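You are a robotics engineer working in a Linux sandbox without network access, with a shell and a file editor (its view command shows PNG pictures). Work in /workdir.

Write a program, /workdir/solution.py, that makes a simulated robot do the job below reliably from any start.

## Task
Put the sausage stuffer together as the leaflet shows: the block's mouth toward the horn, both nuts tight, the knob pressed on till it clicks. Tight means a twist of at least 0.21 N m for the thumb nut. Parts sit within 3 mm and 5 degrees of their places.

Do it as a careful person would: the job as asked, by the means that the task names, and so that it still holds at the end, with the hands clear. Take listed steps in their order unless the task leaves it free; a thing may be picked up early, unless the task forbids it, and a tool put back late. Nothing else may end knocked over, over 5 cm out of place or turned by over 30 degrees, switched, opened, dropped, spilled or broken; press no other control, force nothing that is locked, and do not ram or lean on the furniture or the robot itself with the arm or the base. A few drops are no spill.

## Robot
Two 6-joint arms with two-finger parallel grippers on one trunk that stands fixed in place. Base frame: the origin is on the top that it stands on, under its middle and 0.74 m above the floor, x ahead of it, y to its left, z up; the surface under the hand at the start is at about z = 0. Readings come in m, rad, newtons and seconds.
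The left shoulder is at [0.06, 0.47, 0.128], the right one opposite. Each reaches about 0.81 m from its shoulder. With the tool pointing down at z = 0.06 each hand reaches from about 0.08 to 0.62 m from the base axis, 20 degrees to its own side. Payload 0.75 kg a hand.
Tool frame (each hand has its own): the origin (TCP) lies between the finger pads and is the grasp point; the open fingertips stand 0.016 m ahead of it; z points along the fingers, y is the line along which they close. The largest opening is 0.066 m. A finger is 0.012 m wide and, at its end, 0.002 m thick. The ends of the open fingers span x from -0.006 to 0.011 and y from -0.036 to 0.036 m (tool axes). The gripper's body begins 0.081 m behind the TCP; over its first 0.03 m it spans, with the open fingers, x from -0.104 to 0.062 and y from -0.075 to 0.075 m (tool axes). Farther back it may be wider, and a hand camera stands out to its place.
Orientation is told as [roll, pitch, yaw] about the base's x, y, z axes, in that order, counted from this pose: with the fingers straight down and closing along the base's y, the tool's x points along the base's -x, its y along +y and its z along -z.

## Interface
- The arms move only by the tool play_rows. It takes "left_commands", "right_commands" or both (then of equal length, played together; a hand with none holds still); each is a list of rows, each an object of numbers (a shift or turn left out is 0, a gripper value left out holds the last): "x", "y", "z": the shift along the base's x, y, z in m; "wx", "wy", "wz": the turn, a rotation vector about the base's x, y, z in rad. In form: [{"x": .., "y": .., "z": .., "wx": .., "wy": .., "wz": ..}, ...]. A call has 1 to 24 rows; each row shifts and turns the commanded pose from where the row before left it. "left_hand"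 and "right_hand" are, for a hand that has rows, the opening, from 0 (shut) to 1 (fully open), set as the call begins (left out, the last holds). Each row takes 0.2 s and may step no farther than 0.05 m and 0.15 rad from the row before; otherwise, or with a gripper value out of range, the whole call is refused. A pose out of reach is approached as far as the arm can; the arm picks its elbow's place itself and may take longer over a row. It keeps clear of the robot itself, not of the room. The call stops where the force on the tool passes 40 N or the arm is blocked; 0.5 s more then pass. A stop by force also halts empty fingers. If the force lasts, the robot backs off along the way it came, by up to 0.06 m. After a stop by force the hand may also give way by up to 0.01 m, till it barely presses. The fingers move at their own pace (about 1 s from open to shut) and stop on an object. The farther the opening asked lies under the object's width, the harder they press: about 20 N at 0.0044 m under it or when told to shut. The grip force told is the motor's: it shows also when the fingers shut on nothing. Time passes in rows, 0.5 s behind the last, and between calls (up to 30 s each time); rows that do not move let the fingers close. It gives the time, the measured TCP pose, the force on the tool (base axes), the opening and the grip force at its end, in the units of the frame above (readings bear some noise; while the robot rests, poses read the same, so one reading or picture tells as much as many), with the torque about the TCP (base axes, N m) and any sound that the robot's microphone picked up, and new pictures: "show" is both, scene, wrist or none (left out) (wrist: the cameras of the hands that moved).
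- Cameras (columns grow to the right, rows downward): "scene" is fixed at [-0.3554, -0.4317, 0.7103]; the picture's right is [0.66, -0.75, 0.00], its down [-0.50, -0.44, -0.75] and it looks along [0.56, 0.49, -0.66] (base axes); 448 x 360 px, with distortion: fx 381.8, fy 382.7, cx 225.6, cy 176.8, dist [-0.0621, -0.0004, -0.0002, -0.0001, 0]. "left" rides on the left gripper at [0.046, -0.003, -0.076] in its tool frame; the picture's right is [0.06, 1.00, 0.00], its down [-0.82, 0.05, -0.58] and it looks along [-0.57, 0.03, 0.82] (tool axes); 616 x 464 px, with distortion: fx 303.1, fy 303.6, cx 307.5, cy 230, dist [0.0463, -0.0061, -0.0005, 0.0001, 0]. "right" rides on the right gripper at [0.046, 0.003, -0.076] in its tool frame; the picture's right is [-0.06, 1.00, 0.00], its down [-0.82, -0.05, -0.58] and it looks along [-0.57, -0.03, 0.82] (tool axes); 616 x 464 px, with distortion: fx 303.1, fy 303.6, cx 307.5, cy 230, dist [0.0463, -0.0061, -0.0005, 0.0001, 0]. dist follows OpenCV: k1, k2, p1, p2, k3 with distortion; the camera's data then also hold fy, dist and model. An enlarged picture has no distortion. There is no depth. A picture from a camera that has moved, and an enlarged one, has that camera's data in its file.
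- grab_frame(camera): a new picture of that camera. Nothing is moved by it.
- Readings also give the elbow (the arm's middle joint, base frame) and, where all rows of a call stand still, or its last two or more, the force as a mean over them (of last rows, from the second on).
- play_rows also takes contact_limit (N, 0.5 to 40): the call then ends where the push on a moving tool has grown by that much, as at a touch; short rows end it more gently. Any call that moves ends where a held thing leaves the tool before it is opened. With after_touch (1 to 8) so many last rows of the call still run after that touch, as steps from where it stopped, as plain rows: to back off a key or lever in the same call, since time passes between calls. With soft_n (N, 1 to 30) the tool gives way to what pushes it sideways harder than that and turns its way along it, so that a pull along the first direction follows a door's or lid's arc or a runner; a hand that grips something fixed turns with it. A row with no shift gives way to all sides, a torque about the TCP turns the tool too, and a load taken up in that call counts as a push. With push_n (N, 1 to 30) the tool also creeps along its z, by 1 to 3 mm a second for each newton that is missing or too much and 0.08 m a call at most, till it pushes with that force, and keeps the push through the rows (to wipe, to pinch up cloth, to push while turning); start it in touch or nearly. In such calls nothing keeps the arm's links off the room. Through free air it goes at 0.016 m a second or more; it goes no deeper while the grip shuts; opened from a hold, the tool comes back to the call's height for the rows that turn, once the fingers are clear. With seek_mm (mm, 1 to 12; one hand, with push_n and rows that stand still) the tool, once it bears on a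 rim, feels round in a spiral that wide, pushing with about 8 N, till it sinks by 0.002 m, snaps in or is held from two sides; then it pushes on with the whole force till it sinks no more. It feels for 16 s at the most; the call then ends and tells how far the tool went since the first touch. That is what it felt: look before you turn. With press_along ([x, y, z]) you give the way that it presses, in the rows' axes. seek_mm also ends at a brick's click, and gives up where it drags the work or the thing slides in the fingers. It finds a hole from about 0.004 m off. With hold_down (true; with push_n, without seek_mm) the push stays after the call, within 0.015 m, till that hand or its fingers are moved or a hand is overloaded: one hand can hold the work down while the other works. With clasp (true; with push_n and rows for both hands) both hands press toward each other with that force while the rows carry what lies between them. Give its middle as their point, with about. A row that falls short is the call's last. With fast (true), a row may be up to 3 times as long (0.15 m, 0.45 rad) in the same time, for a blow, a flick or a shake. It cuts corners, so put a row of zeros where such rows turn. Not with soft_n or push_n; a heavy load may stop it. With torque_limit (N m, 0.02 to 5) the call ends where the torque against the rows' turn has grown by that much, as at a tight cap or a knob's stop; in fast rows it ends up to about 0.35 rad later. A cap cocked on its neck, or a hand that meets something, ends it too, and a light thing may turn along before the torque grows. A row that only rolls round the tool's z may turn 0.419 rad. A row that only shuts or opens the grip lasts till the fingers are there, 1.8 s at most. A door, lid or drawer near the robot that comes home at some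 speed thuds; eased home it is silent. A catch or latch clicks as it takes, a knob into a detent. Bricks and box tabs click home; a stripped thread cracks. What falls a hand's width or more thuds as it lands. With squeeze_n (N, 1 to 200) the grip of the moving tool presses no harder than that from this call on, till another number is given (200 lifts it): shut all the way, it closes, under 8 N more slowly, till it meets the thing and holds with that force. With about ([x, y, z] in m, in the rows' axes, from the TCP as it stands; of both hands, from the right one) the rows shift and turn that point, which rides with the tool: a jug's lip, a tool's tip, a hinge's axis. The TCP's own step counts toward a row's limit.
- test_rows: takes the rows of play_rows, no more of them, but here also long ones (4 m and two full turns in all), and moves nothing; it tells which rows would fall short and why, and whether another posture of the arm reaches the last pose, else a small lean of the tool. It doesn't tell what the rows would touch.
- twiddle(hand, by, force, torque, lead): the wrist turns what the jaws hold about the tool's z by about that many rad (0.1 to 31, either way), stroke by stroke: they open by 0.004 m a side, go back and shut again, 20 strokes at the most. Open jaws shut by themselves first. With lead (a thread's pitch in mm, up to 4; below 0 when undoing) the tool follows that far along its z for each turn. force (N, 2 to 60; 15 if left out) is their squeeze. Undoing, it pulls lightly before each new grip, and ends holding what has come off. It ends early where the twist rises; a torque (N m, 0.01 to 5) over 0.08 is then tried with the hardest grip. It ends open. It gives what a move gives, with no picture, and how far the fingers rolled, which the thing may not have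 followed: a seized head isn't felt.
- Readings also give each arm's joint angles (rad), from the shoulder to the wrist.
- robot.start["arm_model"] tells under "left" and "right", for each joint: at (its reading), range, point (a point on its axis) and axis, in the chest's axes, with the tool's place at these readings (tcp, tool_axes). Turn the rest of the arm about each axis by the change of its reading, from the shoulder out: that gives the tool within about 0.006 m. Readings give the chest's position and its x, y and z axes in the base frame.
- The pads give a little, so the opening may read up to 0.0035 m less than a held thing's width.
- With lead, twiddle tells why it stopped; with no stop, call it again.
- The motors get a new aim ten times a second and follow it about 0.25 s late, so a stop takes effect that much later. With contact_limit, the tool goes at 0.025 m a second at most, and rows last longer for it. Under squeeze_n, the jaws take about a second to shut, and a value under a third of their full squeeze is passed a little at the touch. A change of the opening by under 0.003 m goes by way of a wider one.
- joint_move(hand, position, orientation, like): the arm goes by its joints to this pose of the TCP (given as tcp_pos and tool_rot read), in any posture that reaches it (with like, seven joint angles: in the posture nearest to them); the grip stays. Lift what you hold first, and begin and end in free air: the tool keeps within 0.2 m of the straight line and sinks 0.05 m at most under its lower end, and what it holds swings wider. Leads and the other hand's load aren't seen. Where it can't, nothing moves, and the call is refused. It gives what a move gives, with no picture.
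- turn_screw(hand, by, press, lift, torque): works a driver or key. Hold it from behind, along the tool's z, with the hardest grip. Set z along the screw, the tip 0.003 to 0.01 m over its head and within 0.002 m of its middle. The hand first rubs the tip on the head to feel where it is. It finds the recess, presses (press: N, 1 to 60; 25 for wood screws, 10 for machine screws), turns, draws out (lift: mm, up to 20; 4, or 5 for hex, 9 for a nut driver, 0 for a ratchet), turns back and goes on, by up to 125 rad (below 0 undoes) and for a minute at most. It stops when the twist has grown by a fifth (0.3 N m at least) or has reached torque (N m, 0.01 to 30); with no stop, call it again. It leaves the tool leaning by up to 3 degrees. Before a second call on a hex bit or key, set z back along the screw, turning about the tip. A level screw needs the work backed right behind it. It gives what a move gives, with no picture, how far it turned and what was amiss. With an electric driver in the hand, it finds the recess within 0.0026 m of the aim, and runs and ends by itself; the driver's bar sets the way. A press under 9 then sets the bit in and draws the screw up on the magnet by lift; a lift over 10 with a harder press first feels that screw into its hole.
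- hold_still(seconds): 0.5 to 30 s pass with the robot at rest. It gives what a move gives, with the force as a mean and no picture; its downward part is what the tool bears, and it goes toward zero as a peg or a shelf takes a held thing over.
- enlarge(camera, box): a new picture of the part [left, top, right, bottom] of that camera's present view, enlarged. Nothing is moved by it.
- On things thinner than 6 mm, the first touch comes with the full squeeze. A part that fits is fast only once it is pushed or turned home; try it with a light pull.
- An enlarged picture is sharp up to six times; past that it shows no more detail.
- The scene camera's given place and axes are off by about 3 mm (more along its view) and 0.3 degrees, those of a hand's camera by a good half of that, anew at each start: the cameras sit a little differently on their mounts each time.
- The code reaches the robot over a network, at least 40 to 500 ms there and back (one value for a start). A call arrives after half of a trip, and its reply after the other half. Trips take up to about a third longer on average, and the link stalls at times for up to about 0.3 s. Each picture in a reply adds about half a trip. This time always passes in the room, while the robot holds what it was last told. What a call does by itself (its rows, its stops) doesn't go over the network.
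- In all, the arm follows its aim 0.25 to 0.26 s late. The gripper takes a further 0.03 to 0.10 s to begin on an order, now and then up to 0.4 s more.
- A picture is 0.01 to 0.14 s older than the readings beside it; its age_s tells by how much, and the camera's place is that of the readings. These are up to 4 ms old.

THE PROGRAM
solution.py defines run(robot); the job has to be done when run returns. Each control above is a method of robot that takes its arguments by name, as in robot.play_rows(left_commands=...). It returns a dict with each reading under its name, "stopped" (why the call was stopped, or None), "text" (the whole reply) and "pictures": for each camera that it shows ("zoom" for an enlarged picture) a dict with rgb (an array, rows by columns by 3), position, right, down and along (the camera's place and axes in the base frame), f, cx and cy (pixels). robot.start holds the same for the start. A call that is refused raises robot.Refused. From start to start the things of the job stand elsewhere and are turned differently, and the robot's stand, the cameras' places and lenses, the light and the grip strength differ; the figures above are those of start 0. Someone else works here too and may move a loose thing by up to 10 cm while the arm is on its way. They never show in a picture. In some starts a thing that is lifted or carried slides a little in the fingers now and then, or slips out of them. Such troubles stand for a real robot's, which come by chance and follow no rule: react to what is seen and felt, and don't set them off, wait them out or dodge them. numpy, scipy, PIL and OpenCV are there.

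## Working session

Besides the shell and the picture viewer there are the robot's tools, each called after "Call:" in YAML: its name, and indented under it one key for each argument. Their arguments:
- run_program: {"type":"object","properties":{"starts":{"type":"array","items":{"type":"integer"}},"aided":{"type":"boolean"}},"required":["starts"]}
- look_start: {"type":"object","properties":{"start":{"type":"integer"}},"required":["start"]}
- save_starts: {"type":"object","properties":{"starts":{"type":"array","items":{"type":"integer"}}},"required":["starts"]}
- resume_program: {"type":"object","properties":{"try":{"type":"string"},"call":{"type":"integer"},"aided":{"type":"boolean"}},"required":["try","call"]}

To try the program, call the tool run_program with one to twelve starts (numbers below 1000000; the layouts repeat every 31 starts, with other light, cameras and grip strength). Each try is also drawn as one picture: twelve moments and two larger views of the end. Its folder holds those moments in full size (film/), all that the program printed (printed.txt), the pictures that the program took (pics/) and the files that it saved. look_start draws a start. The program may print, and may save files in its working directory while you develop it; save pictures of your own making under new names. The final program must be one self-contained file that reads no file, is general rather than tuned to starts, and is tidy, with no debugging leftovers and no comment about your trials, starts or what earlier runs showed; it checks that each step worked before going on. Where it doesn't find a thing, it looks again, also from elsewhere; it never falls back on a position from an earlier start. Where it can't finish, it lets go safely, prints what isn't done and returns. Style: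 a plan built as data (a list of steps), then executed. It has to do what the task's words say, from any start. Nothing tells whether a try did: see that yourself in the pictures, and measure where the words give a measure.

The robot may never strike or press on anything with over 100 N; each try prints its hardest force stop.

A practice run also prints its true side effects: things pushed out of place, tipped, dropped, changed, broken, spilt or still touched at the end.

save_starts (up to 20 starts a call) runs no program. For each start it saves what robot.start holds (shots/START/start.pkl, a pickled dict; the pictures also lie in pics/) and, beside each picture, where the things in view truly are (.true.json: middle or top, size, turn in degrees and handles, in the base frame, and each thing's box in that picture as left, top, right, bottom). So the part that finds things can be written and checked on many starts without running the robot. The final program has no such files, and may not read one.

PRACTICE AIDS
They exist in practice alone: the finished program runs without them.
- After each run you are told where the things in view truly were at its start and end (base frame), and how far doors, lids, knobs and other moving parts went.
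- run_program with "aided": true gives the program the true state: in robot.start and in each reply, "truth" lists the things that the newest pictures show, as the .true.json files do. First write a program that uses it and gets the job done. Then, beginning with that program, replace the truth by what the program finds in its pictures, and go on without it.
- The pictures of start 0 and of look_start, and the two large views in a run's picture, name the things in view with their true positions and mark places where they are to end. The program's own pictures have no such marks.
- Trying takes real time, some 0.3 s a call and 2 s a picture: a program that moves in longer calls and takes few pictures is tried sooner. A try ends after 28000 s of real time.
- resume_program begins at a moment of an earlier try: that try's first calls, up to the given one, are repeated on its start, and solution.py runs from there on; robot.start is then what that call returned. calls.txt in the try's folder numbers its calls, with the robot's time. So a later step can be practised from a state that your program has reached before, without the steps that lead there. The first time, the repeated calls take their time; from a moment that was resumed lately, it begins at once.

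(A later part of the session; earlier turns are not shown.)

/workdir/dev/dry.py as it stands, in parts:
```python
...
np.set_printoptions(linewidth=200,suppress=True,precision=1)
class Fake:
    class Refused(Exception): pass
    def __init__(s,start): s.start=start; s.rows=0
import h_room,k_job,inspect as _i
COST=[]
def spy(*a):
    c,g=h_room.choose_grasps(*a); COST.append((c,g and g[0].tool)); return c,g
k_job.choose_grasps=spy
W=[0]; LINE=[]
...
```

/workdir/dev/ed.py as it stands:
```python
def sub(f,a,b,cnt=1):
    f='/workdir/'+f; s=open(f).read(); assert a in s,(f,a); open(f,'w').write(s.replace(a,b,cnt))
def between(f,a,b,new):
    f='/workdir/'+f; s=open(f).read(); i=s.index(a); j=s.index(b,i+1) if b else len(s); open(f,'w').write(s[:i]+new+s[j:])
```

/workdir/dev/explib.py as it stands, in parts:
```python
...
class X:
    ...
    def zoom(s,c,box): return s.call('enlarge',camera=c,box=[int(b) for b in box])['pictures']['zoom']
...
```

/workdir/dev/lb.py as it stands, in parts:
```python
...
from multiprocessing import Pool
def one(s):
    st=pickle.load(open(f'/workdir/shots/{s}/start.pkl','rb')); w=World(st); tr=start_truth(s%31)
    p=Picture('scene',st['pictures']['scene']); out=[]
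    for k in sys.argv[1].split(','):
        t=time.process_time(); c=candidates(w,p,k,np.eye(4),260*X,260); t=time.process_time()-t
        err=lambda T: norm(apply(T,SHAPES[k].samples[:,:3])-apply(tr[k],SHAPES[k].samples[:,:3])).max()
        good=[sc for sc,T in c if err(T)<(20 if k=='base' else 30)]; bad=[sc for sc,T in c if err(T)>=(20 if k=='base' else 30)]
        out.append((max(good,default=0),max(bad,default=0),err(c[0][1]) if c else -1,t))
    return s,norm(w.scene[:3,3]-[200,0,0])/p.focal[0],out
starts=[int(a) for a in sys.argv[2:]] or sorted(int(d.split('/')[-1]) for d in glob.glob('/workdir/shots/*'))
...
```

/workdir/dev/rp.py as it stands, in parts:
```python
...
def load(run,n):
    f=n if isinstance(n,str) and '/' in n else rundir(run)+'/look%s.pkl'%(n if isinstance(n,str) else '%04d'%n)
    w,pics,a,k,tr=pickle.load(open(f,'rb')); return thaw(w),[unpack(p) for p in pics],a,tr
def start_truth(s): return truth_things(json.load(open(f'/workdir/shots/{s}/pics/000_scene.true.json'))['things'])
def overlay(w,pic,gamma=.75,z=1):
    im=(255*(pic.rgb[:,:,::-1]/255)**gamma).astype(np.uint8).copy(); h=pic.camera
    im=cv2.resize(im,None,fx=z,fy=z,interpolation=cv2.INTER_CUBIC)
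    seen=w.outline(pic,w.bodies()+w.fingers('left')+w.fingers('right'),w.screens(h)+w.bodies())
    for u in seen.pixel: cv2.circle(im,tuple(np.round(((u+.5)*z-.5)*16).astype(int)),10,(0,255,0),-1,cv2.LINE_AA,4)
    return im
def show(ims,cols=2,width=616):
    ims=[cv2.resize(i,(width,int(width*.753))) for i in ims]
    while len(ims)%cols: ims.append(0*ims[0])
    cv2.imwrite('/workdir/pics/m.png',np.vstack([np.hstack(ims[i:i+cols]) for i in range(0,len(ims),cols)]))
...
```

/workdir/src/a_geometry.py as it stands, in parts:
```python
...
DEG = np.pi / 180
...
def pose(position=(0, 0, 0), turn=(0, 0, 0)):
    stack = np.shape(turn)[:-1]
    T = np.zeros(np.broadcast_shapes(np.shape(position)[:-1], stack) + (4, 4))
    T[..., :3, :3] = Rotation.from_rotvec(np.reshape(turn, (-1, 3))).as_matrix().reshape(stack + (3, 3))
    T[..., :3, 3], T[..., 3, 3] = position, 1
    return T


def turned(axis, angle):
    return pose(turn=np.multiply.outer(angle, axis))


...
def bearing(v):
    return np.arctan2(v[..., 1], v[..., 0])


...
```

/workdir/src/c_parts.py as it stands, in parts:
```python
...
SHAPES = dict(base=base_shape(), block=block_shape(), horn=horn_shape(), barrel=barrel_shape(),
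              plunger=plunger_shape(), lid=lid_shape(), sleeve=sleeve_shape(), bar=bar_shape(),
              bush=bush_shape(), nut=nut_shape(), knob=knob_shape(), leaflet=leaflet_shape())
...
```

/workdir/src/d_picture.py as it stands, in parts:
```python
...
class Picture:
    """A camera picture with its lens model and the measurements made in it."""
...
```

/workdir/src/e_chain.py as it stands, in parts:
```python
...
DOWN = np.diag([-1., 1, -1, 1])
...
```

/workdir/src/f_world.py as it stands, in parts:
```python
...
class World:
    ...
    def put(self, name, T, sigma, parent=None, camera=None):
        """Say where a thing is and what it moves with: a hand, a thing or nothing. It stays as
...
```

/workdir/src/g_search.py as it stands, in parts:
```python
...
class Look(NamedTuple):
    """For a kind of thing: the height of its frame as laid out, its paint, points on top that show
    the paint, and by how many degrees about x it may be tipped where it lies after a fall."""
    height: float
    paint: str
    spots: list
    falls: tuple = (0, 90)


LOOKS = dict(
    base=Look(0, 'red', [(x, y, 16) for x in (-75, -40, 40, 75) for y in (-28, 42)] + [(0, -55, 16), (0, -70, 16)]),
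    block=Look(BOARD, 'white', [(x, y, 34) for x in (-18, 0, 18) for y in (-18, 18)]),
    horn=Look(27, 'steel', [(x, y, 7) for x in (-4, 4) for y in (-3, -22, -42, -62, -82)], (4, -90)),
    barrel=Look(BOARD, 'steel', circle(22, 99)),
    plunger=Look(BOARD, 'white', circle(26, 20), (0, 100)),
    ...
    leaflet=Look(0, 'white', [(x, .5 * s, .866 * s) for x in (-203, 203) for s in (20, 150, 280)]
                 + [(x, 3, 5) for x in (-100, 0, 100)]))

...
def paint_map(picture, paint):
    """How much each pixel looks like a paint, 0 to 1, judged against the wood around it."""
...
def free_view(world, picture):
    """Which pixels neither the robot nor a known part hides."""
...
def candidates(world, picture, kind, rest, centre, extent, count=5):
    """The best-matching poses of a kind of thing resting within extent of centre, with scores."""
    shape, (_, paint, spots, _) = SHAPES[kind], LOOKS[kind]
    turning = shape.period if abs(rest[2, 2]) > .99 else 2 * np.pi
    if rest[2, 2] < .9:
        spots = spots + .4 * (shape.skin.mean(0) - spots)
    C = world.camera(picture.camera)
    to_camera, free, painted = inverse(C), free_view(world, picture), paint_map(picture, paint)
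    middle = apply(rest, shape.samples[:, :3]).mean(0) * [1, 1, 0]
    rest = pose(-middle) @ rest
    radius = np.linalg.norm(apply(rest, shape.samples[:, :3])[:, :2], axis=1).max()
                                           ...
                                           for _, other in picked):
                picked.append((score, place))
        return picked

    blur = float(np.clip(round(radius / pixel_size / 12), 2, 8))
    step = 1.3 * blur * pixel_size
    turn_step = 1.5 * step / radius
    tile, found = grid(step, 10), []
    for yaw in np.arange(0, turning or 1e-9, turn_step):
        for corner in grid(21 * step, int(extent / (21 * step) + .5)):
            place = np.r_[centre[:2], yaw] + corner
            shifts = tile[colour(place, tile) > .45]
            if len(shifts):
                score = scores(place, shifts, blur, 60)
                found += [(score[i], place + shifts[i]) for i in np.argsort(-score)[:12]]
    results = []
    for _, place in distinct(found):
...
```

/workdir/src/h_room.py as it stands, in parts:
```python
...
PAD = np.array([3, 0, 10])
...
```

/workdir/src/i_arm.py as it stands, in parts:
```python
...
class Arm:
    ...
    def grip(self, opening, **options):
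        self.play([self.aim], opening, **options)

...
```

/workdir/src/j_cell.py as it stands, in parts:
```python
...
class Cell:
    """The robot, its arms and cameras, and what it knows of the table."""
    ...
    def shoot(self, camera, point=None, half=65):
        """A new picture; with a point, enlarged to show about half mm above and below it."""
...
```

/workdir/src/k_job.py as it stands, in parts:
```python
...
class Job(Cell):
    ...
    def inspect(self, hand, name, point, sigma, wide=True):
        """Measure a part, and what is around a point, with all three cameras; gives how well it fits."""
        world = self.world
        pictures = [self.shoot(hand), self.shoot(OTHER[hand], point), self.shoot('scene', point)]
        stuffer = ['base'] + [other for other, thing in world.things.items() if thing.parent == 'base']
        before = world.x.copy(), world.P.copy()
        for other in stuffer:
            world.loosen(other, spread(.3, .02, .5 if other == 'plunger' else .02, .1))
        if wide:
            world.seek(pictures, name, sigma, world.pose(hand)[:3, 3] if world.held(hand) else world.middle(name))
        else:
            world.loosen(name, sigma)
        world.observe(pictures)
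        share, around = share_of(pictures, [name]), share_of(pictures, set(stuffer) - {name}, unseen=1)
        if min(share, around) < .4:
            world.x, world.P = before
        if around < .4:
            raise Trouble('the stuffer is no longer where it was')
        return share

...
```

View /workdir/pics/m.png

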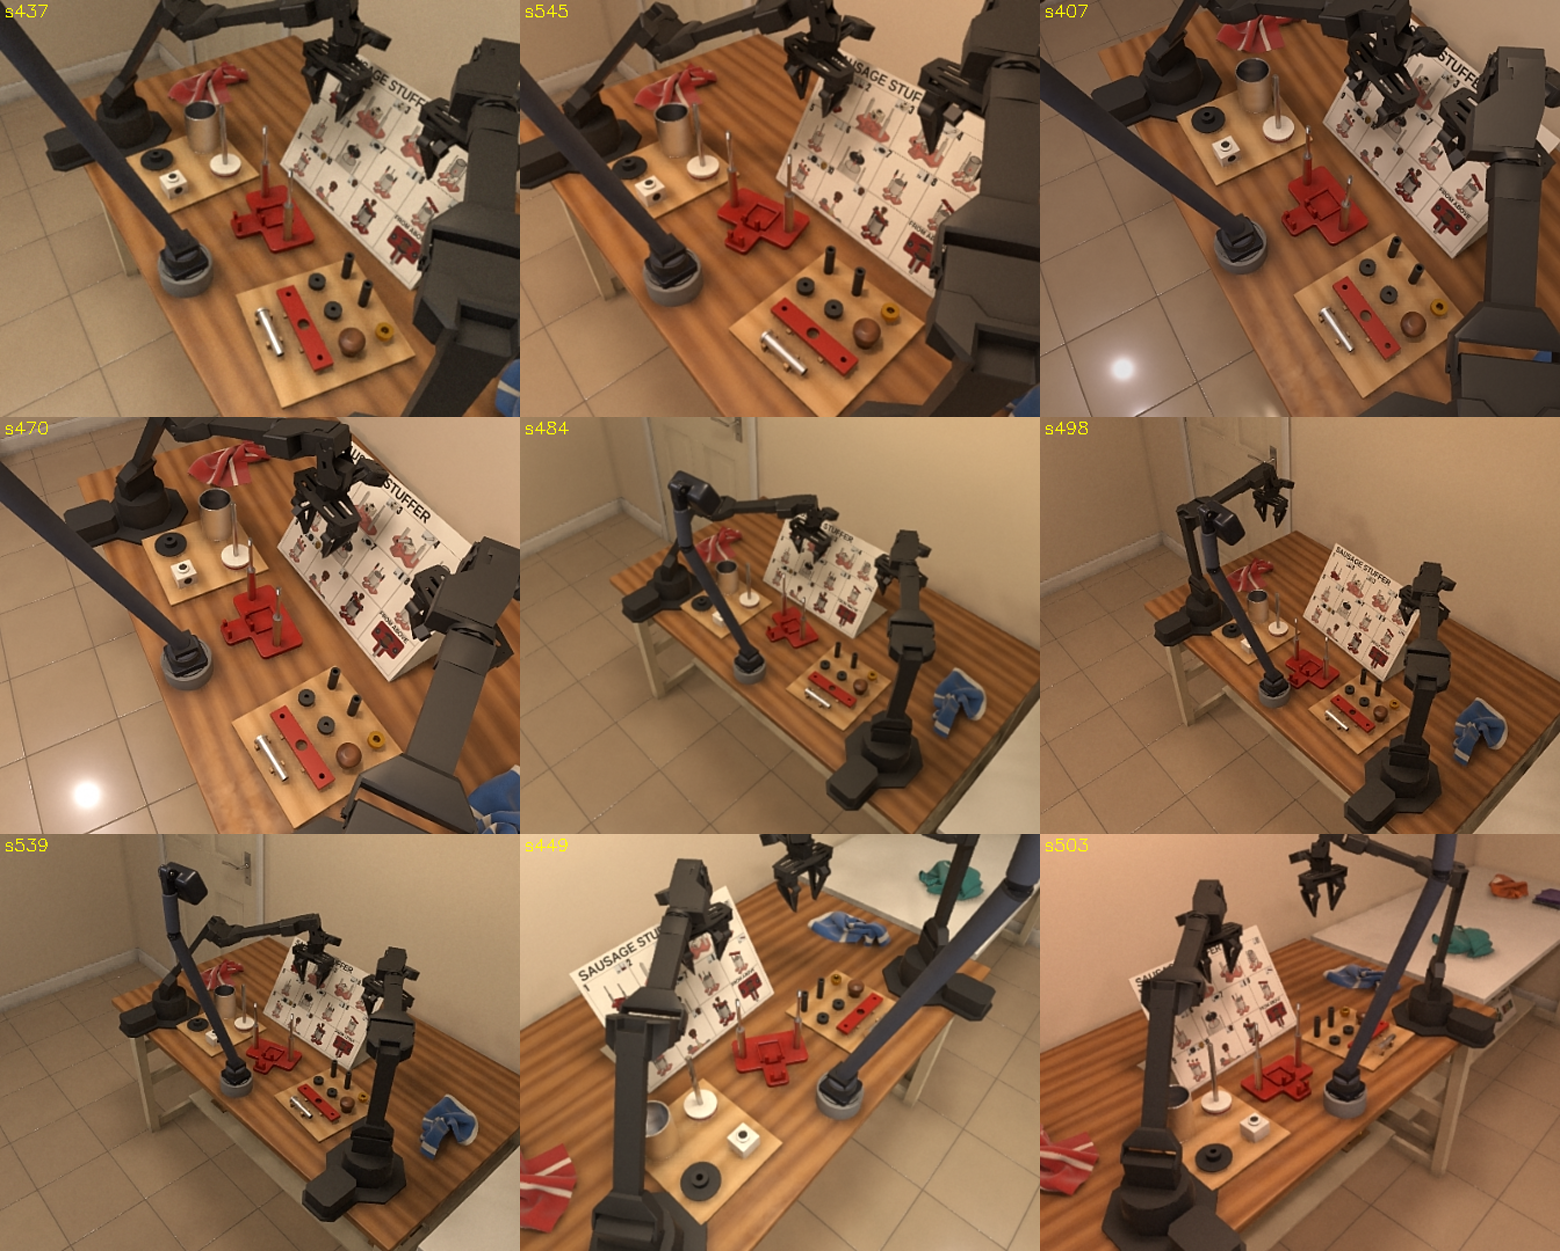

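```bash
cd /workdir && cat > dev/t2.py <<'E'
from rp import *
ims=[]
for s in map(int,sys.argv[1:]):
    st=pickle.load(open(f'/workdir/shots/{s}/start.pkl','rb')); w=World(st); tr=start_truth(s%31)
    p=Picture('scene',st['pictures']['scene']); c=candidates(w,p,'leaflet',np.eye(4),260*X,260)
    f=lambda T:np.r_[T[:2,3],bearing(T[:3,0])/DEG].round()
    print(s,f(tr['leaflet']),[(round(sc,2),f(T)) for sc,T in c])
    m=paint_map(p,LOOKS['leaflet'].paint); fr=free_view(w,p)
    im=(np.dstack([m,m,np.maximum(m,.4*~fr)])*255).astype(np.uint8)
    w.put('leaflet',c[0][1],np.zeros(6)); ims+= [overlay(w,p,1,2),im]
show(ims,4,400)
print(sorted(tuple(np.r_[start_truth(s)['leaflet'][:2,3],bearing(start_truth(s)['leaflet'][:3,0])/DEG].round().astype(int).tolist()) for s in range(20)))
E
cd dev; rm -f ../pics/m.png; python3 t2.py 437 545 407 470 449 503; cat ../src/k_job.py | sed -n 1,140p
```

```text
437 [327.0 -39.0 -88.0] [(0.51, array([513.0, 127.0, 169.0])), (0.46, array([359.0, 50.0, -105.0])), (0.43, array([489.0, 682.0, -2.0])), (0.38, array([808.0, 331.0, -159.0]))]
545 [321.0 -106.0 -88.0] [(0.51, array([526.0, 65.0, 164.0])), (0.46, array([352.0, -23.0, -104.0])), (0.44, array([320.0, -176.0, -90.0])), (0.33, array([515.0, -179.0, 13.0]))]
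407 [324.0 -14.0 -85.0] [(0.55, array([316.0, -17.0, -84.0])), (0.35, array([334.0, -185.0, -83.0])), (0.32, array([156.0, 203.0, 173.0])), (0.27, array([452.0, -107.0, 54.0])), (0.25, array([242.0, 158.0, 137.0]))]
470 [326.0 6.0 -85.0] [(0.56, array([319.0, -3.0, -85.0])), (0.48, array([315.0, 77.0, -86.0])), (0.39, array([338.0, -166.0, -84.0])), (0.31, array([353.0, -196.0, 92.0])), (0.27, array([467.0, -93.0, 53.0]))]
449 [325.0 55.0 -89.0] [(0.69, array([327.0, 52.0, -89.0])), (0.58, array([517.0, -272.0, -33.0])), (0.5, array([492.0, 12.0, 149.0])), (0.37, array([416.0, -98.0, -60.0]))]
503 [306.0 28.0 -87.0] [(0.77, array([320.0, 25.0, -89.0])), (0.57, array([651.0, -223.0, 16.0])), (0.51, array([517.0, -123.0, 18.0])), (0.49, array([569.0, -302.0, -14.0]))]
[(304, 131, -93), (306, 28, -87), (312, -56, -91), (312, 13, -94), (313, -1, -88), (313, 29, -89), (315, 35, -89), (317, 36, -92), (318, -1, -88), (318, 39, -90), (318, 74, -91), (319, 44, -86), (321, -106, -88), (324, -14, -85), (325, 23, -86), (325, 55, -89), (326, 6, -85), (326, 14, -97), (327, -39, -88), (328, 71, -89)]
from j_cell import *
# ---------------------------------------------------------------------------------------------
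# The plan
# ---------------------------------------------------------------------------------------------


class Mark(NamedTuple):
    """A place for a part's frame, as a point in the frame of another thing."""
    on: str
    point: tuple


class Step(NamedTuple):
    """A part goes down to its seat through gates: places where it must be true to enter. It is let
    go at one of the heights in slides above its seat."""
    action: str
    name: str
    hand: str = None
    seat: Mark = None
    gates: tuple = ()
    slides: tuple = (0,)


ROD = Mark('plunger', (0, 0, ROD_TOP))
BAR_HEIGHT, THREAD_START = 169.5, 189.3


def on_post(hand, z):
    return Mark('base', (POST if hand == 'right' else -POST, 0, z))


PLAN = [
    Step('survey', 'table'),
    Step('fit', 'block', 'left', Mark('base', (0, 0, PLATE)), (Mark('base', (0, 0, 42)), Mark('base', (0, 0, 21.5)))),
    Step('fit', 'horn', 'right', Mark('base', (0, -24, 34)), (Mark('base', (0, -25, 63)), Mark('base', (0, -24, 51)))),
    Step('fit', 'barrel', 'left', Mark('block', (0, 0, 33.7)), (Mark('block', (0, 0, 42)),)),
    Step('fit', 'plunger', 'left', Mark('barrel', (0, 0, 8)), (Mark('barrel', (0, 0, 100)),)),
    Step('fit', 'lid', 'left', Mark('barrel', (0, 0, 94)), (ROD, Mark('barrel', (0, 0, 100)))),
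    Step('fit', 'sleeve 1', 'right', on_post('right', 109), (on_post('right', POST_TOP),), (0, 10, 20, 30, 40)),
    Step('fit', 'sleeve 2', 'right', on_post('left', 109), (on_post('left', POST_TOP),), (0, 10, 20, 30, 40)),
    Step('fit', 'bar', 'right', Mark('base', (0, 0, BAR_HEIGHT)), (ROD, Mark('base', (0, 0, POST_TOP)))),
    Step('fit', 'bush', 'right', Mark('bar', (0, 0, 1)), (ROD, Mark('bar', (0, 0, 12)))),
    Step('fit', 'nut 1', 'right', on_post('right', THREAD_START), (on_post('right', POST_TOP),)),
    Step('tighten', 'nut 1', 'right', on_post('right', BAR_HEIGHT + 12)),
    Step('fit', 'nut 2', 'right', on_post('left', THREAD_START), (on_post('left', POST_TOP),)),
    Step('tighten', 'nut 2', 'left', on_post('left', BAR_HEIGHT + 12)),
    Step('press', 'knob', 'right', Mark('plunger', (0, 0, ROD_TOP - 16)), (ROD,)),
    Step('review', 'stuffer'),
]

# ---------------------------------------------------------------------------------------------
# Doing it
# ---------------------------------------------------------------------------------------------


class Job(Cell):
    HOVER = 12
    STROKE, PITCH, STRADDLE = 2.8, 1.25, 45
    # Torque readings include the wrist's friction and noise, so these lie well over 0.21 N m.
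    TWIST, ENOUGH_TWIST = .37, .32

    def __init__(self, robot, plan):
        super().__init__(robot)
        self.plan, self.homes = plan, {}
        self.grasp, self.grasps, self.tried = None, [], []

    # Looking

    def place(self, mark, spin=0.):
        """The pose of a part at a mark: upright, and turned by spin from the base's heading."""
        T = self.world.pose('base') @ turned(Z, spin)
        T[:3, 3] = apply(self.world.pose(mark.on), mark.point)
        return T

    def watch(self, hand):
        """Park a hand so that it sees the stuffer from another side than the scene camera does."""
        if self.watching != hand:
            target = apply(self.world.pose('base'), 150 * Z)
            scene = bearing(target - self.world.scene[:3, 3]) - self.outward(hand, target)
            side = self.world.chains[hand].side
            azimuth = min((-35, 35), key=lambda angle: abs(np.cos(side * angle * DEG - scene)))
            self.view(hand, target, 290, azimuth, 60, 0)
            self.world.observe([self.shoot(hand)])
            self.watching = hand

    def confirm(self, hand, name, doubt):
        """Take a fresh look at a thing, which somebody may have moved."""
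        world, picture = self.world, self.shoot(hand)
        before = world.x.copy(), world.P.copy()
        sigma = doubt * spread(1, 1, 1, 1) if name in world.fallen else spread(doubt, .4, .2, doubt)
        world.seek([picture], name, sigma, world.middle(name))
        world.observe([picture])
        if picture.fits.get(name, Fit()).share < .45:
            world.x, world.P = before
            world.lose(name)
            raise Trouble(f'the {name} is no longer where it was')

    def inspect(self, hand, name, point, sigma, wide=True):
        """Measure a part, and what is around a point, with all three cameras; gives how well it fits."""
        world = self.world
        pictures = [self.shoot(hand), self.shoot(OTHER[hand], point), self.shoot('scene', point)]
        stuffer = ['base'] + [other for other, thing in world.things.items() if thing.parent == 'base']
        before = world.x.copy(), world.P.copy()
        for other in stuffer:
            world.loosen(other, spread(.3, .02, .5 if other == 'plunger' else .02, .1))
        if wide:
            world.seek(pictures, name, sigma, world.pose(hand)[:3, 3] if world.held(hand) else world.middle(name))
        else:
            world.loosen(name, sigma)
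        world.observe(pictures)
        share, around = share_of(pictures, [name]), share_of(pictures, set(stuffer) - {name}, unseen=1)
        if min(share, around) < .4:
            world.x, world.P = before
        if around < .4:
            raise Trouble('the stuffer is no longer where it was')
        return share

    def in_place(self, step):
        """Whether a part, as last measured, is within 3 mm and 5 degrees of its seat."""
        T, shape = inverse(self.place(step.seat)) @ self.world.pose(step.name), SHAPES[kind_of(step.name)]
        tilt = norm(swing(shape.axis, T[:3, :3] @ shape.axis))
        turn = wrap(bearing(T[:3, 1]) - np.pi / 2, shape.period) if shape.period else 0
        return norm([*T[:2, 3], max(T[2, 3], 0)]) < 3 and max(tilt, abs(turn)) < 5 * DEG

    def survey(self, _):
        self.locate_base()
        for hand in HANDS:
            self.calibrate(hand)
            self.try_view(hand, self.side(hand) * [1, 1, 0], 330, *TOP_VIEWS[0])
        self.world.missing = {step.name: self.side(step.hand) for step in self.plan
                              if step.gates and step.name not in self.world.things}
        self.find()
        self.homes = {name: T for name, _, T in self.world.bodies()}

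    def review(self, _):
        """With both hands clear, see that every part is still in its place."""
        for hand in HANDS:
            self.watch(hand)
        self.check_base()
        pictures = [self.shoot(camera, apply(self.world.pose('base'), 135 * Z), 140) for camera in self.lenses]
```

View /workdir/pics/m.png

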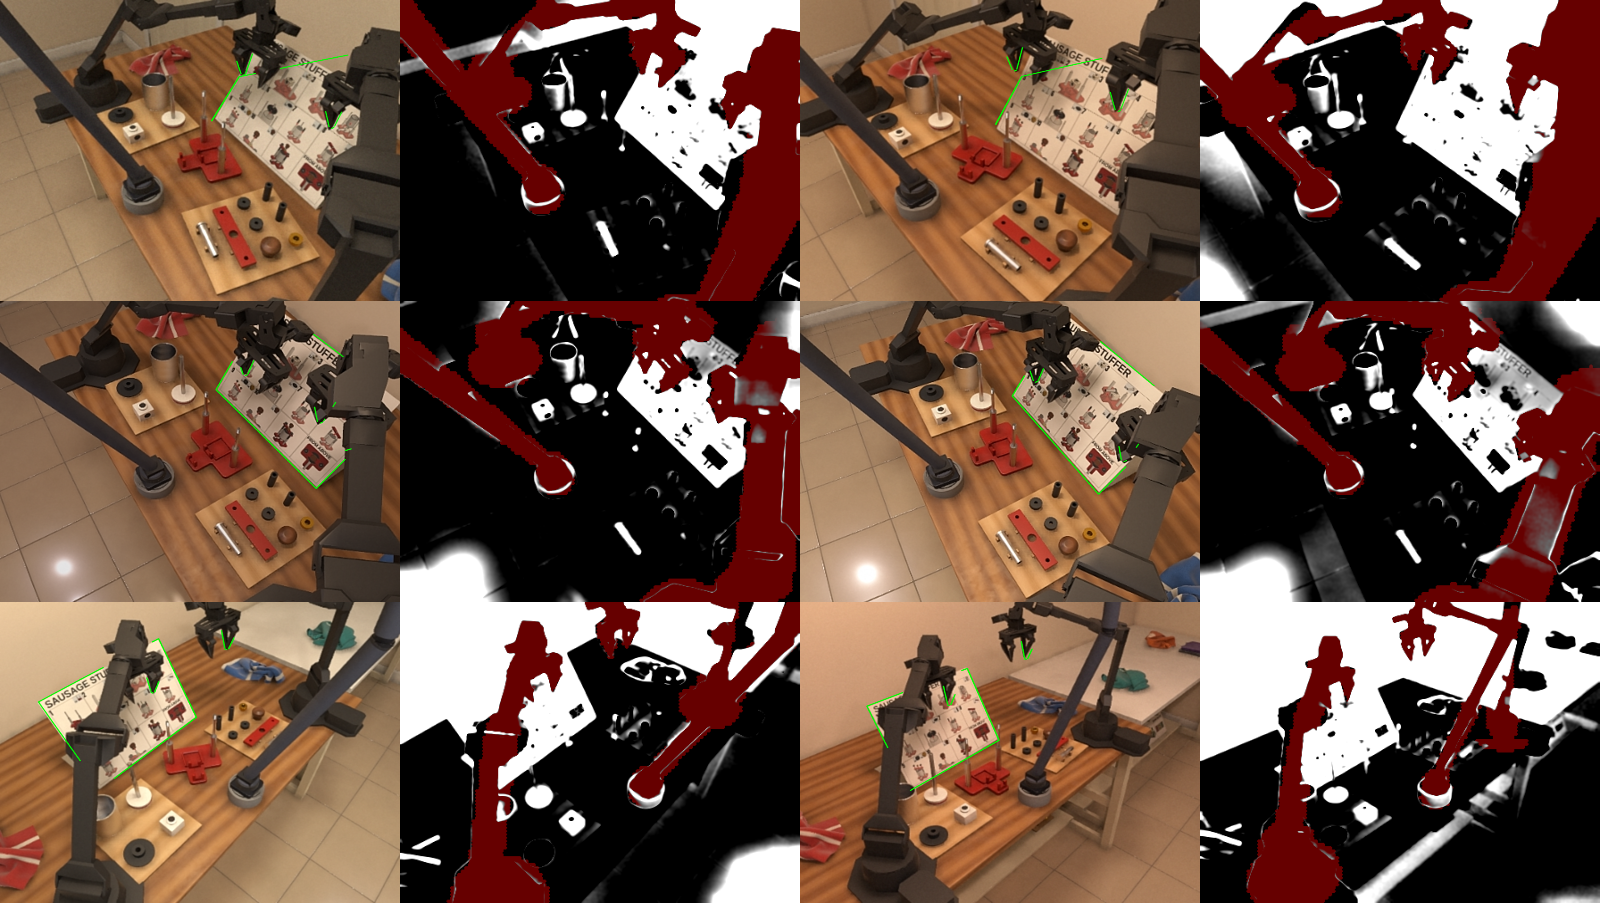

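```bash
cd /workdir && ls runs/027_start62/pics | head -12; cat runs/027_start62/pics/$(ls runs/027_start62/pics | grep zoom.json | head -1); python3 -c "
from PIL import Image; import glob
print([Image.open(f).size for f in sorted(glob.glob('runs/027_start62/pics/*zoom.png'))[:3]])"; grep -m3 enlarge runs/027_start62/calls.txt; cat src/h_room.py
```

```text
000_left.json
000_left.png
000_right.json
000_right.png
000_scene.json
000_scene.png
001_scene.json
001_scene.png
006_zoom.json
006_zoom.png
007_left.json
007_left.png
{"position": [-0.1193, -0.4275, 0.8599], "right": [0.816, -0.5781, 0.0], "down": [-0.4832, -0.6821, -0.5488], "along": [0.3173, 0.4478, -0.8359], "f": 1208.4, "cx": 219.3, "cy": 238.4, "age_s": 0.042}[(448, 358), (448, 358), (448, 358)]
5 14.5 s enlarge
8 21.5 s enlarge
11 28.1 s enlarge
from g_search import *
# ---------------------------------------------------------------------------------------------
# Free space: clearance, routes, grasps and viewpoints
# ---------------------------------------------------------------------------------------------


class Trouble(Exception):
    """Something did not go as it should."""


class NoRoom(Trouble):
    """A move could not be planned, and nothing has moved."""


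class Room:
    """The free space of one hand with a given opening and with whatever it holds."""
    GUARD = 8

    def __init__(self, world, hand, opening=None, floor=None, ignore=None):
        self.world, self.hand, self.chain = world, hand, world.chains[hand]
        held, other = world.held(hand), OTHER[hand]
        opening = world.width[hand] if opening is None else opening
        floor = world.floor if floor is None else floor
        points = [PALM.skin] + [FINGERS[side].skin + side * opening / 2 * Y for side in (-1, 1)]
        if held:
            points.append(apply(inverse(world.pose(hand)) @ world.pose(held), world.things[held].shape.skin))
        points = np.vstack(points)
        cell = np.unique(points // 30, axis=0, return_inverse=True)[1].ravel()
        sizes = np.bincount(cell)
        self.clusters = np.array([np.resize(points[cell == i], (sizes.max(), 3)) for i in range(len(sizes))])
        self.centres = self.clusters.mean(1)
        self.radii = norm(self.clusters - self.centres[:, None]).max(1)
        bodies = [body for body in world.bodies() if body[0] not in (held, ignore)]
        bodies += [(None, TRUNK, np.eye(4)), (None, TABLE, pose(floor * Z))]
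        bodies += world.limbs(other) + world.fingers(other)
        self.obstacles = [(shape, inverse(T), self.GUARD * (name == other)) for name, shape, T in bodies]

    def distances(self, poses, obstacles, limit):
        _, joints, _ = self.chain.links(self.chain.solve(poses))
        along = np.linspace(0, 1, 10)[:, None]
        forearm = joints[:, [2]] * (1 - along) + joints[:, [4]] * along
        centres = np.hstack([apply(poses, self.centres), forearm])
        gaps = np.full((len(poses), len(obstacles)), float(limit))
        for column, (shape, to_own, margin) in zip(gaps.T, obstacles):
            rough = shape.distance(apply(to_own, centres.reshape(-1, 3))).reshape(len(poses), -1) - margin
            np.minimum(column, rough[:, len(self.radii):].min(1) - LIMB_RADIUS, out=column)
            row, cluster = np.nonzero(rough[:, :len(self.radii)] - self.radii < limit)
            if len(row):
                fine = shape.distance(apply(to_own @ poses[row], self.clusters[cluster]).reshape(-1, 3)) - margin
                np.minimum.at(column, row, fine.reshape(len(row), -1).min(1))
            if len(row) and len(shape.pins):
                balls = apply(inverse(to_own @ poses), shape.pins[:, :3]).reshape(-1, 3)
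                fine = PALM.distance(balls).reshape(len(poses), -1) - shape.pins[:, 3]
                np.minimum(column, fine.min(1), out=column)
        return gaps

    def gaps(self, poses, limit):
        """For each tool pose (rows) the gap to each obstacle, up to a limit. The robot guards a
        margin around its own body, going by its readings and not by the true pose."""
        read = self.chain.forward(self.world.angles_for(self.hand, poses))
        return np.hstack([self.distances(poses, self.obstacles, limit),
                          self.distances(read, [(TRUNK, np.eye(4), self.GUARD)], limit)])

    def cost(self, poses, wanted=12):
        """What speaks against each tool pose: narrow gaps, joints near their ends, a twisted wrist."""
        flat = poses.reshape(-1, 4, 4)
        q = self.world.angles_for(self.hand, flat)
        margin, cost = self.chain.margin(q), np.full(len(flat), np.inf)
        able = (margin > .04) & (flat[:, 2, 2] < 0)
        if able.any():
            gaps = self.gaps(flat[able], wanted)
            cost[able] = (20 * (1 - gaps / wanted) ** 2 + 2.5 * np.maximum(6 - gaps, 0) ** 2).sum(1)
        cost += 100 * np.maximum(.25 - margin, 0) ** 2 + .1 * np.abs(q[:, [3, 5]]).sum(1)
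        return cost.reshape(poses.shape[:-2])

    def path(self, start, end, vias=()):
        """Closely spaced tool poses by way of some points. The tool turns between the first and
        the last of these, keeping what it holds upright as far as the wrist can bend."""
        corners = np.array([start[:3, 3], *vias, end[:3, 3]])
        first, last = self.chain.solve(start), self.chain.solve(end)
        legs = norm(np.diff(corners, axis=0)) + .01
        turning = np.r_[0, legs[1:-1], 0] if len(vias) else legs
        turning = turning / turning.sum()
        marks = np.r_[0, np.cumsum(np.hypot(legs, 130 * np.abs(last - first)[3:].max() * turning))]
        at = spaced(0, marks[-1], 9)
        share = np.interp(at, marks, np.r_[0, np.cumsum(turning)])[:, None]
        poses = self.chain.forward(first + share * (last - first))
        up = start[2, :3] + share * (end[2, :3] - start[2, :3])
        poses = pose(turn=swing(dot(poses[:, :3, :3], up[:, None]), Z)) @ poses
        poses[:, :3, 3] = np.transpose([np.interp(at, marks, column) for column in corners.T])
        for _ in range(4):
            q = self.chain.solve(poses)
            q[:, 4] -= .55 * np.maximum(q[:, 4] - max(self.chain.limits[4, 1] - .15, first[4], last[4]), 0)
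            poses[:, :3, :3] = self.chain.forward(q)[:, :3, :3]
        return poses

    def route(self, end, wanted=22):
        """A short path with room to spare from where the tool is, and the least gap at each pose."""
        start, rng = self.world.pose(self.hand), np.random.default_rng(0)
        a, b = start[:3, 3], end[:3, 3]
        options = [[]]
        for _ in range(400):
            top = max(a[2], b[2]) + 220 * rng.uniform() ** 2
            near, far = (p + (top - p[2]) * min(1, rng.uniform(0, 1.4)) * Z for p in (a, b))
            middle = near + rng.uniform(.2, .8) * (far - near) + 90 * rng.uniform() * rng.normal(size=3)
            options.append([near, np.r_[middle[:2], top], far])
        lengths = [norm(np.diff([a, *vias, b], axis=0)).sum() for vias in options]
        least = np.minimum(self.gaps(np.array([start, end]), 7).min(0) - 1.5, 5)
        best, found, patience = np.inf, None, np.inf
        for i in np.argsort(lengths):
            if lengths[i] > best - 60 or patience < 0:
                break
            poses = self.path(start, end, options[i])
            q = self.world.angles_for(self.hand, poses)
            margin = self.chain.margin(q)
            if margin.min() < min(.02, margin[0] - .01) or np.abs(np.diff(q, axis=0)).max() > 1:
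                continue
            patience -= 1
            if (self.gaps(poses[::4], 5) < least).any():
                continue
            gaps = self.gaps(poses, wanted)
            cost = lengths[i] + 100 * ((1 - gaps / wanted) ** 2).sum()
            if cost < best and (gaps >= least).all():
                best, found, patience = cost, (poses, gaps.min(1)), 40
        if found is None:
            raise NoRoom(f'the {self.hand} hand has no free way')
        return found

    def viewpoint(self, target, distance, azimuth, slope, roll):
        """A free tool pose whose camera sees the target from about the given place. The azimuth is
        that of the line of sight, the slope is counted from straight down."""
        changes = np.array(list(itertools.product((0, 1, 2, 3), (0, 1, -1, 2, -2), (0, 1, -1, 2, -2),
                                                  (0, 1, -1, 2, -2, 4, -4))))
        distances, azimuths, slopes, rolls = ([distance, azimuth, slope, roll] + changes * [25, .25, .15, .4]).T
        poses = (pose(target) @ turned(Z, azimuths) @ turned(Y, np.pi - slopes) @ turned(Z, rolls)
                 @ pose(np.outer(-distances, Z), SIGHT * Y) @ pose(-self.world.mounts[self.hand][:3, 3]))
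        cost = 3 * self.cost(poses, 22) + dot(changes, changes)
        if cost.min() > 100:
            raise NoRoom(f'the {self.hand} hand has no place to look from')
        return poses[cost.argmin()]


# The angle between the tool's axis and the line of sight that passes clear of the open fingers.
SIGHT = 18 * DEG
# The point of the tool that bears on a held thing.
PAD = np.array([3, 0, 10])


class Grip(NamedTuple):
    """How a kind of thing may be held: its width there, the opening before, points of the thing
    for the pads, and in degrees the tool's greatest tilt and its headings. The spare points and
    tilt are for tight places."""
    width: float
    opening: float
    points: list
    tilt: int = 45
    headings: tuple = (0,)
    spare_points: list = []
    spare_tilt: int = 150


GRIPS = dict(block=Grip(46, 63, [(0, y, z) for z in (19, 25) for y in (0, -8, 8)], 50, (90, 270), [(0, 0, 11)]),
             horn=Grip(17, 36, [(0, -33, -1)], 30, (90, 270), [(0, y, -1) for y in (-23, -44, -74)]),
             barrel=Grip(3, 24, [(0, 36.6, 87)], 10, (0, 180), spare_tilt=30),
             plunger=Grip(12, 38, [(0, 0, z) for z in (100, 120, 140)], spare_points=[(0, 0, 75)]),
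             lid=Grip(31.2, 52, [(0, 0, 21)]),
             sleeve=Grip(17.7, 38, [(0, 0, 50)], 55, spare_points=[(0, 0, 33)]),
             bar=Grip(33.6, 52, [(0, 0, z) for z in (7, 9)], spare_points=[(x, 0, 8) for x in (-44, -22, 22, 44)]),
             bush=Grip(29.8, 48, [(0, 0, z) for z in (20, 13)]),
             nut=Grip(31.4, 50, [(0, 0, z) for z in (13, 8)]),
             knob=Grip(43.7, 62, [(0, 0, 28)]))


class Grasp(NamedTuple):
    """The tool's pose on a thing, the opening before, the index of the goal chosen and the thing's
    turn there. If the thing is only to be put down elsewhere, spot is its pose there."""
    tool: np.ndarray
    opening: float
    goal: int
    spin: float
    spot: np.ndarray = None


def backed(T, distance):
    return T @ pose(-distance * Z)


def floor_under(shape, T):
    return np.clip(lowest(shape, T), 0, BOARD)


def hold_styles(kind, tight):
    """The tool's poses on a kind of thing. In a tight place it may be taken from any side."""
    grip = GRIPS[kind]
    tilts = range(-grip.spare_tilt, grip.spare_tilt + 1, 10) if tight else range(-grip.tilt, grip.tilt + 1, 5)
    tools = np.array([pose(point, heading * DEG * Z) @ DOWN @ turned(Y, tilt * DEG) @ pose(-PAD) for point, heading, tilt
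                      in itertools.product(grip.points + tight * grip.spare_points, grip.headings, tilts)])
    return np.vstack([tools, turned(Z, np.pi / 2) @ tools]) if tight and kind == 'block' else tools


def choose_grasps(world, hand, name, T, goals, top, tight, tried):
    """The cost and the best goals and turns of the hold with most room, both at the thing's pose T
    and on the way down from the height top to a goal. Holds like those already tried are shunned."""
    shape, grip = world.things[name].shape, GRIPS[kind_of(name)]
    spins = np.arange(0, 359 * DEG, shape.period or 15 * DEG)
    tools = turned(Z, spins) @ hold_styles(kind_of(name), tight)[:, None]
    opening = grip.width + 9 if tight else grip.opening
    room = Room(world, hand, opening, floor_under(shape, T) - 3 * tight)
    taken = T @ tools
    taking = room.cost(taken) + room.cost(backed(taken, 40)) + 8 * (1 + taken[..., 2, 2])
    for old in tried:
        taking += 40 * np.exp(-(((taken - old) / [.4, .4, .4, 20]) ** 2).sum((-2, -1)))
    promising = taking.min(1) < min(taking.min() + 80, 150)
    if not promising.any():
        return np.inf, []
    tools, taking = tools[promising], taking[promising]
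    room = Room(world, hand, grip.width + 10, BOARD - 3 * tight, name)
    put, heights = goals[:, None, None] @ tools, top - goals[:, None, None, 2, 3]
    putting = sum(room.cost(lifted(put, share * heights)) for share in (0, .6, 1)) + room.cost(backed(put, 35))
    putting += 8 * (1 + put[..., 2, 2]) + .3 * (heights.max() - heights)
    total = taking.min(1) + putting.min((0, 2))
    style = total.argmin()
    best = taking[style].argmin()
    change = world.angles_for(hand, put[:, style]) - world.angles_for(hand, T @ tools[style, best])
    costs = putting[:, style] + .3 * np.abs(change).sum(-1)
    return total[style], [Grasp(tools[style, best], opening, goal, spins[spin] - spins[best])
                          for (goal, spin), cost in sorted(np.ndenumerate(costs), key=lambda item: item[1])[:8]
                          if cost < costs.min() + 40]
```

```bash
cd /workdir && cp -r src src_old4 && cd dev && python3 - <<'E'
from ed import *
sub('src/g_search.py','''    the paint, and by how many degrees about x it may be tipped where it lies after a fall."""
    height: float
    paint: str
    spots: list
    falls: tuple = (0, 90)
''','''    the paint, and in degrees its tips about x after a fall and the range of its headings."""
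    height: float
    paint: str
    spots: list
    falls: tuple = (0, 90)
    headings: tuple = (0, 360)
''')
sub('src/g_search.py','''[(x, 3, 5) for x in (-100, 0, 100)]))''','''[(x, 3, 5) for x in (-100, 0, 100)], headings=(-130, -50)))''')
sub('src/g_search.py','''(_, paint, spots, _) = SHAPES''','''(_, paint, spots, _, (first, last)) = SHAPES''')
sub('src/g_search.py','''np.arange(0, turning or 1e-9, turn_step):''','''np.arange(first * DEG, min(last * DEG, turning or 1e-9), turn_step):''')
sub('src/h_room.py','''    tools = np.array([pose(point, heading * DEG * Z) @ DOWN @ turned(Y, tilt * DEG) @ pose(-PAD) for point, heading, tilt
                      in itertools.product(grip.points + tight * grip.spare_points, grip.headings, tilts)])
''','''    styles = itertools.product(grip.points + tight * grip.spare_points, grip.headings, tilts)
    tools = np.array([pose(point, heading * DEG * Z) @ DOWN @ turned(Y, tilt * DEG) @ pose(-PAD)
                      for point, heading, tilt in styles])
''')
sub('dev/lb.py','''p=Picture('scene',st['pictures']['scene']); out=[]''','''cell=Cell(Fake(st)); p=cell.shoot('scene',np.array([240,0,80.]),float(os.environ['HALF'])) if os.environ.get('HALF') else Picture('scene',st['pictures']['scene']); out=[]''')
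sub('dev/lb.py','''def one(s):''','''class Fake:
    def __init__(s,st): s.start=st
    def enlarge(s,camera,box):
        d=dict(s.start['pictures'][camera]); l,t,r,b=box; z=448/(r-l); K=np.array([[d['f'],0,d['cx']],[0,d['fy'],d['cy']],[0,0,1]])
        N=np.array([[d['f']*z,0,(d['cx']-l)*z],[0,d['f']*z,(d['cy']-t)*z],[0,0,1]])
        mx,my=cv2.initUndistortRectifyMap(K,np.array(d.pop('dist'),float),None,N,(448,int((b-t)*z)),cv2.CV_32F); d.pop('fy')
        d.update(rgb=cv2.remap(d['rgb'],mx,my,cv2.INTER_CUBIC,borderMode=cv2.BORDER_REPLICATE),f=N[0,0],cx=N[0,2],cy=N[1,2]); return dict(pictures=dict(zoom=d))
def one(s):''')
sub('dev/lb.py','''/p.focal[0],out''','''/st['pictures']['scene']['f'],out''')
E
time HALF=350 python3 lb.py base,leaflet
```

```text
base good percentiles [64.0 68.0 71.0 74.0 81.0] bad [42.0 43.0 45.0 49.0] err [6.3 10.0 18.0] cpu [1.8 3.4]
   440 mm/px 3.0 good 0.64 bad 0.41 err 8 t 1.8
   446 mm/px 2.2 good 0.65 bad 0.43 err 4 t 3.4
   510 mm/px 3.0 good 0.65 bad 0.39 err 7 t 1.8
   540 mm/px 3.2 good 0.66 bad 0.43 err 5 t 1.6
   538 mm/px 2.8 good 0.67 bad 0.41 err 2 t 1.6
   409 mm/px 2.3 good 0.67 bad 0.42 err 2 t 2.1
   448 mm/px 2.4 good 0.68 bad 0.45 err 4 t 1.7
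   9 mm/px 2.9 good 0.68 bad 0.45 err 11 t 1.9
   416 mm/px 2.5 good 0.68 bad 0.43 err 6 t 1.6
   16 mm/px 2.7 good 0.68 bad 0.44 err 4 t 1.7
  worst bad: [(481, 0.78, 0.49), (468, 0.76, 0.47), (545, 0.7, 0.47), (415, 0.79, 0.47), (535, 0.78, 0.46)]
leaflet good percentiles [54.0 61.0 72.0 77.0 87.0] bad [42.0 46.0 53.0 56.0] err [8.3 14.0 27.0] cpu [0.8 1.5]
   407 mm/px 2.4 good 0.54 bad 0.40 err 12 t 0.9
   470 mm/px 2.5 good 0.55 bad 0.46 err 9 t 0.8
   545 mm/px 2.3 good 0.56 bad 0.42 err 7 t 0.8
   437 mm/px 2.4 good 0.57 bad 0.45 err 6 t 0.6
   5 mm/px 2.8 good 0.60 bad 0.32 err 10 t 1.1
   483 mm/px 2.4 good 0.61 bad 0.46 err 6 t 0.8
   448 mm/px 2.4 good 0.61 bad 0.44 err 3 t 0.8
   504 mm/px 3.0 good 0.61 bad 0.37 err 14 t 1.0
   532 mm/px 2.4 good 0.61 bad 0.45 err 5 t 1.0
   9 mm/px 2.9 good 0.63 bad 0.50 err 24 t 0.8
  worst bad: [(540, 0.77, 0.56), (421, 0.69, 0.56), (505, 0.78, 0.55), (439, 0.85, 0.54), (443, 0.73, 0.54)]
[(np.float64(3.1), 447), (np.float64(3.1), 451), (np.float64(3.1), 467), (np.float64(3.1), 528), (np.float64(3.2), 441), (np.float64(3.2), 540), (np.float64(3.8), 484), (np.float64(3.8), 539), (np.float64(3.9), 163), (np.float64(3.9), 498)]
real	2m50.884s
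user	5m33.085s
sys	0m1.260s
```

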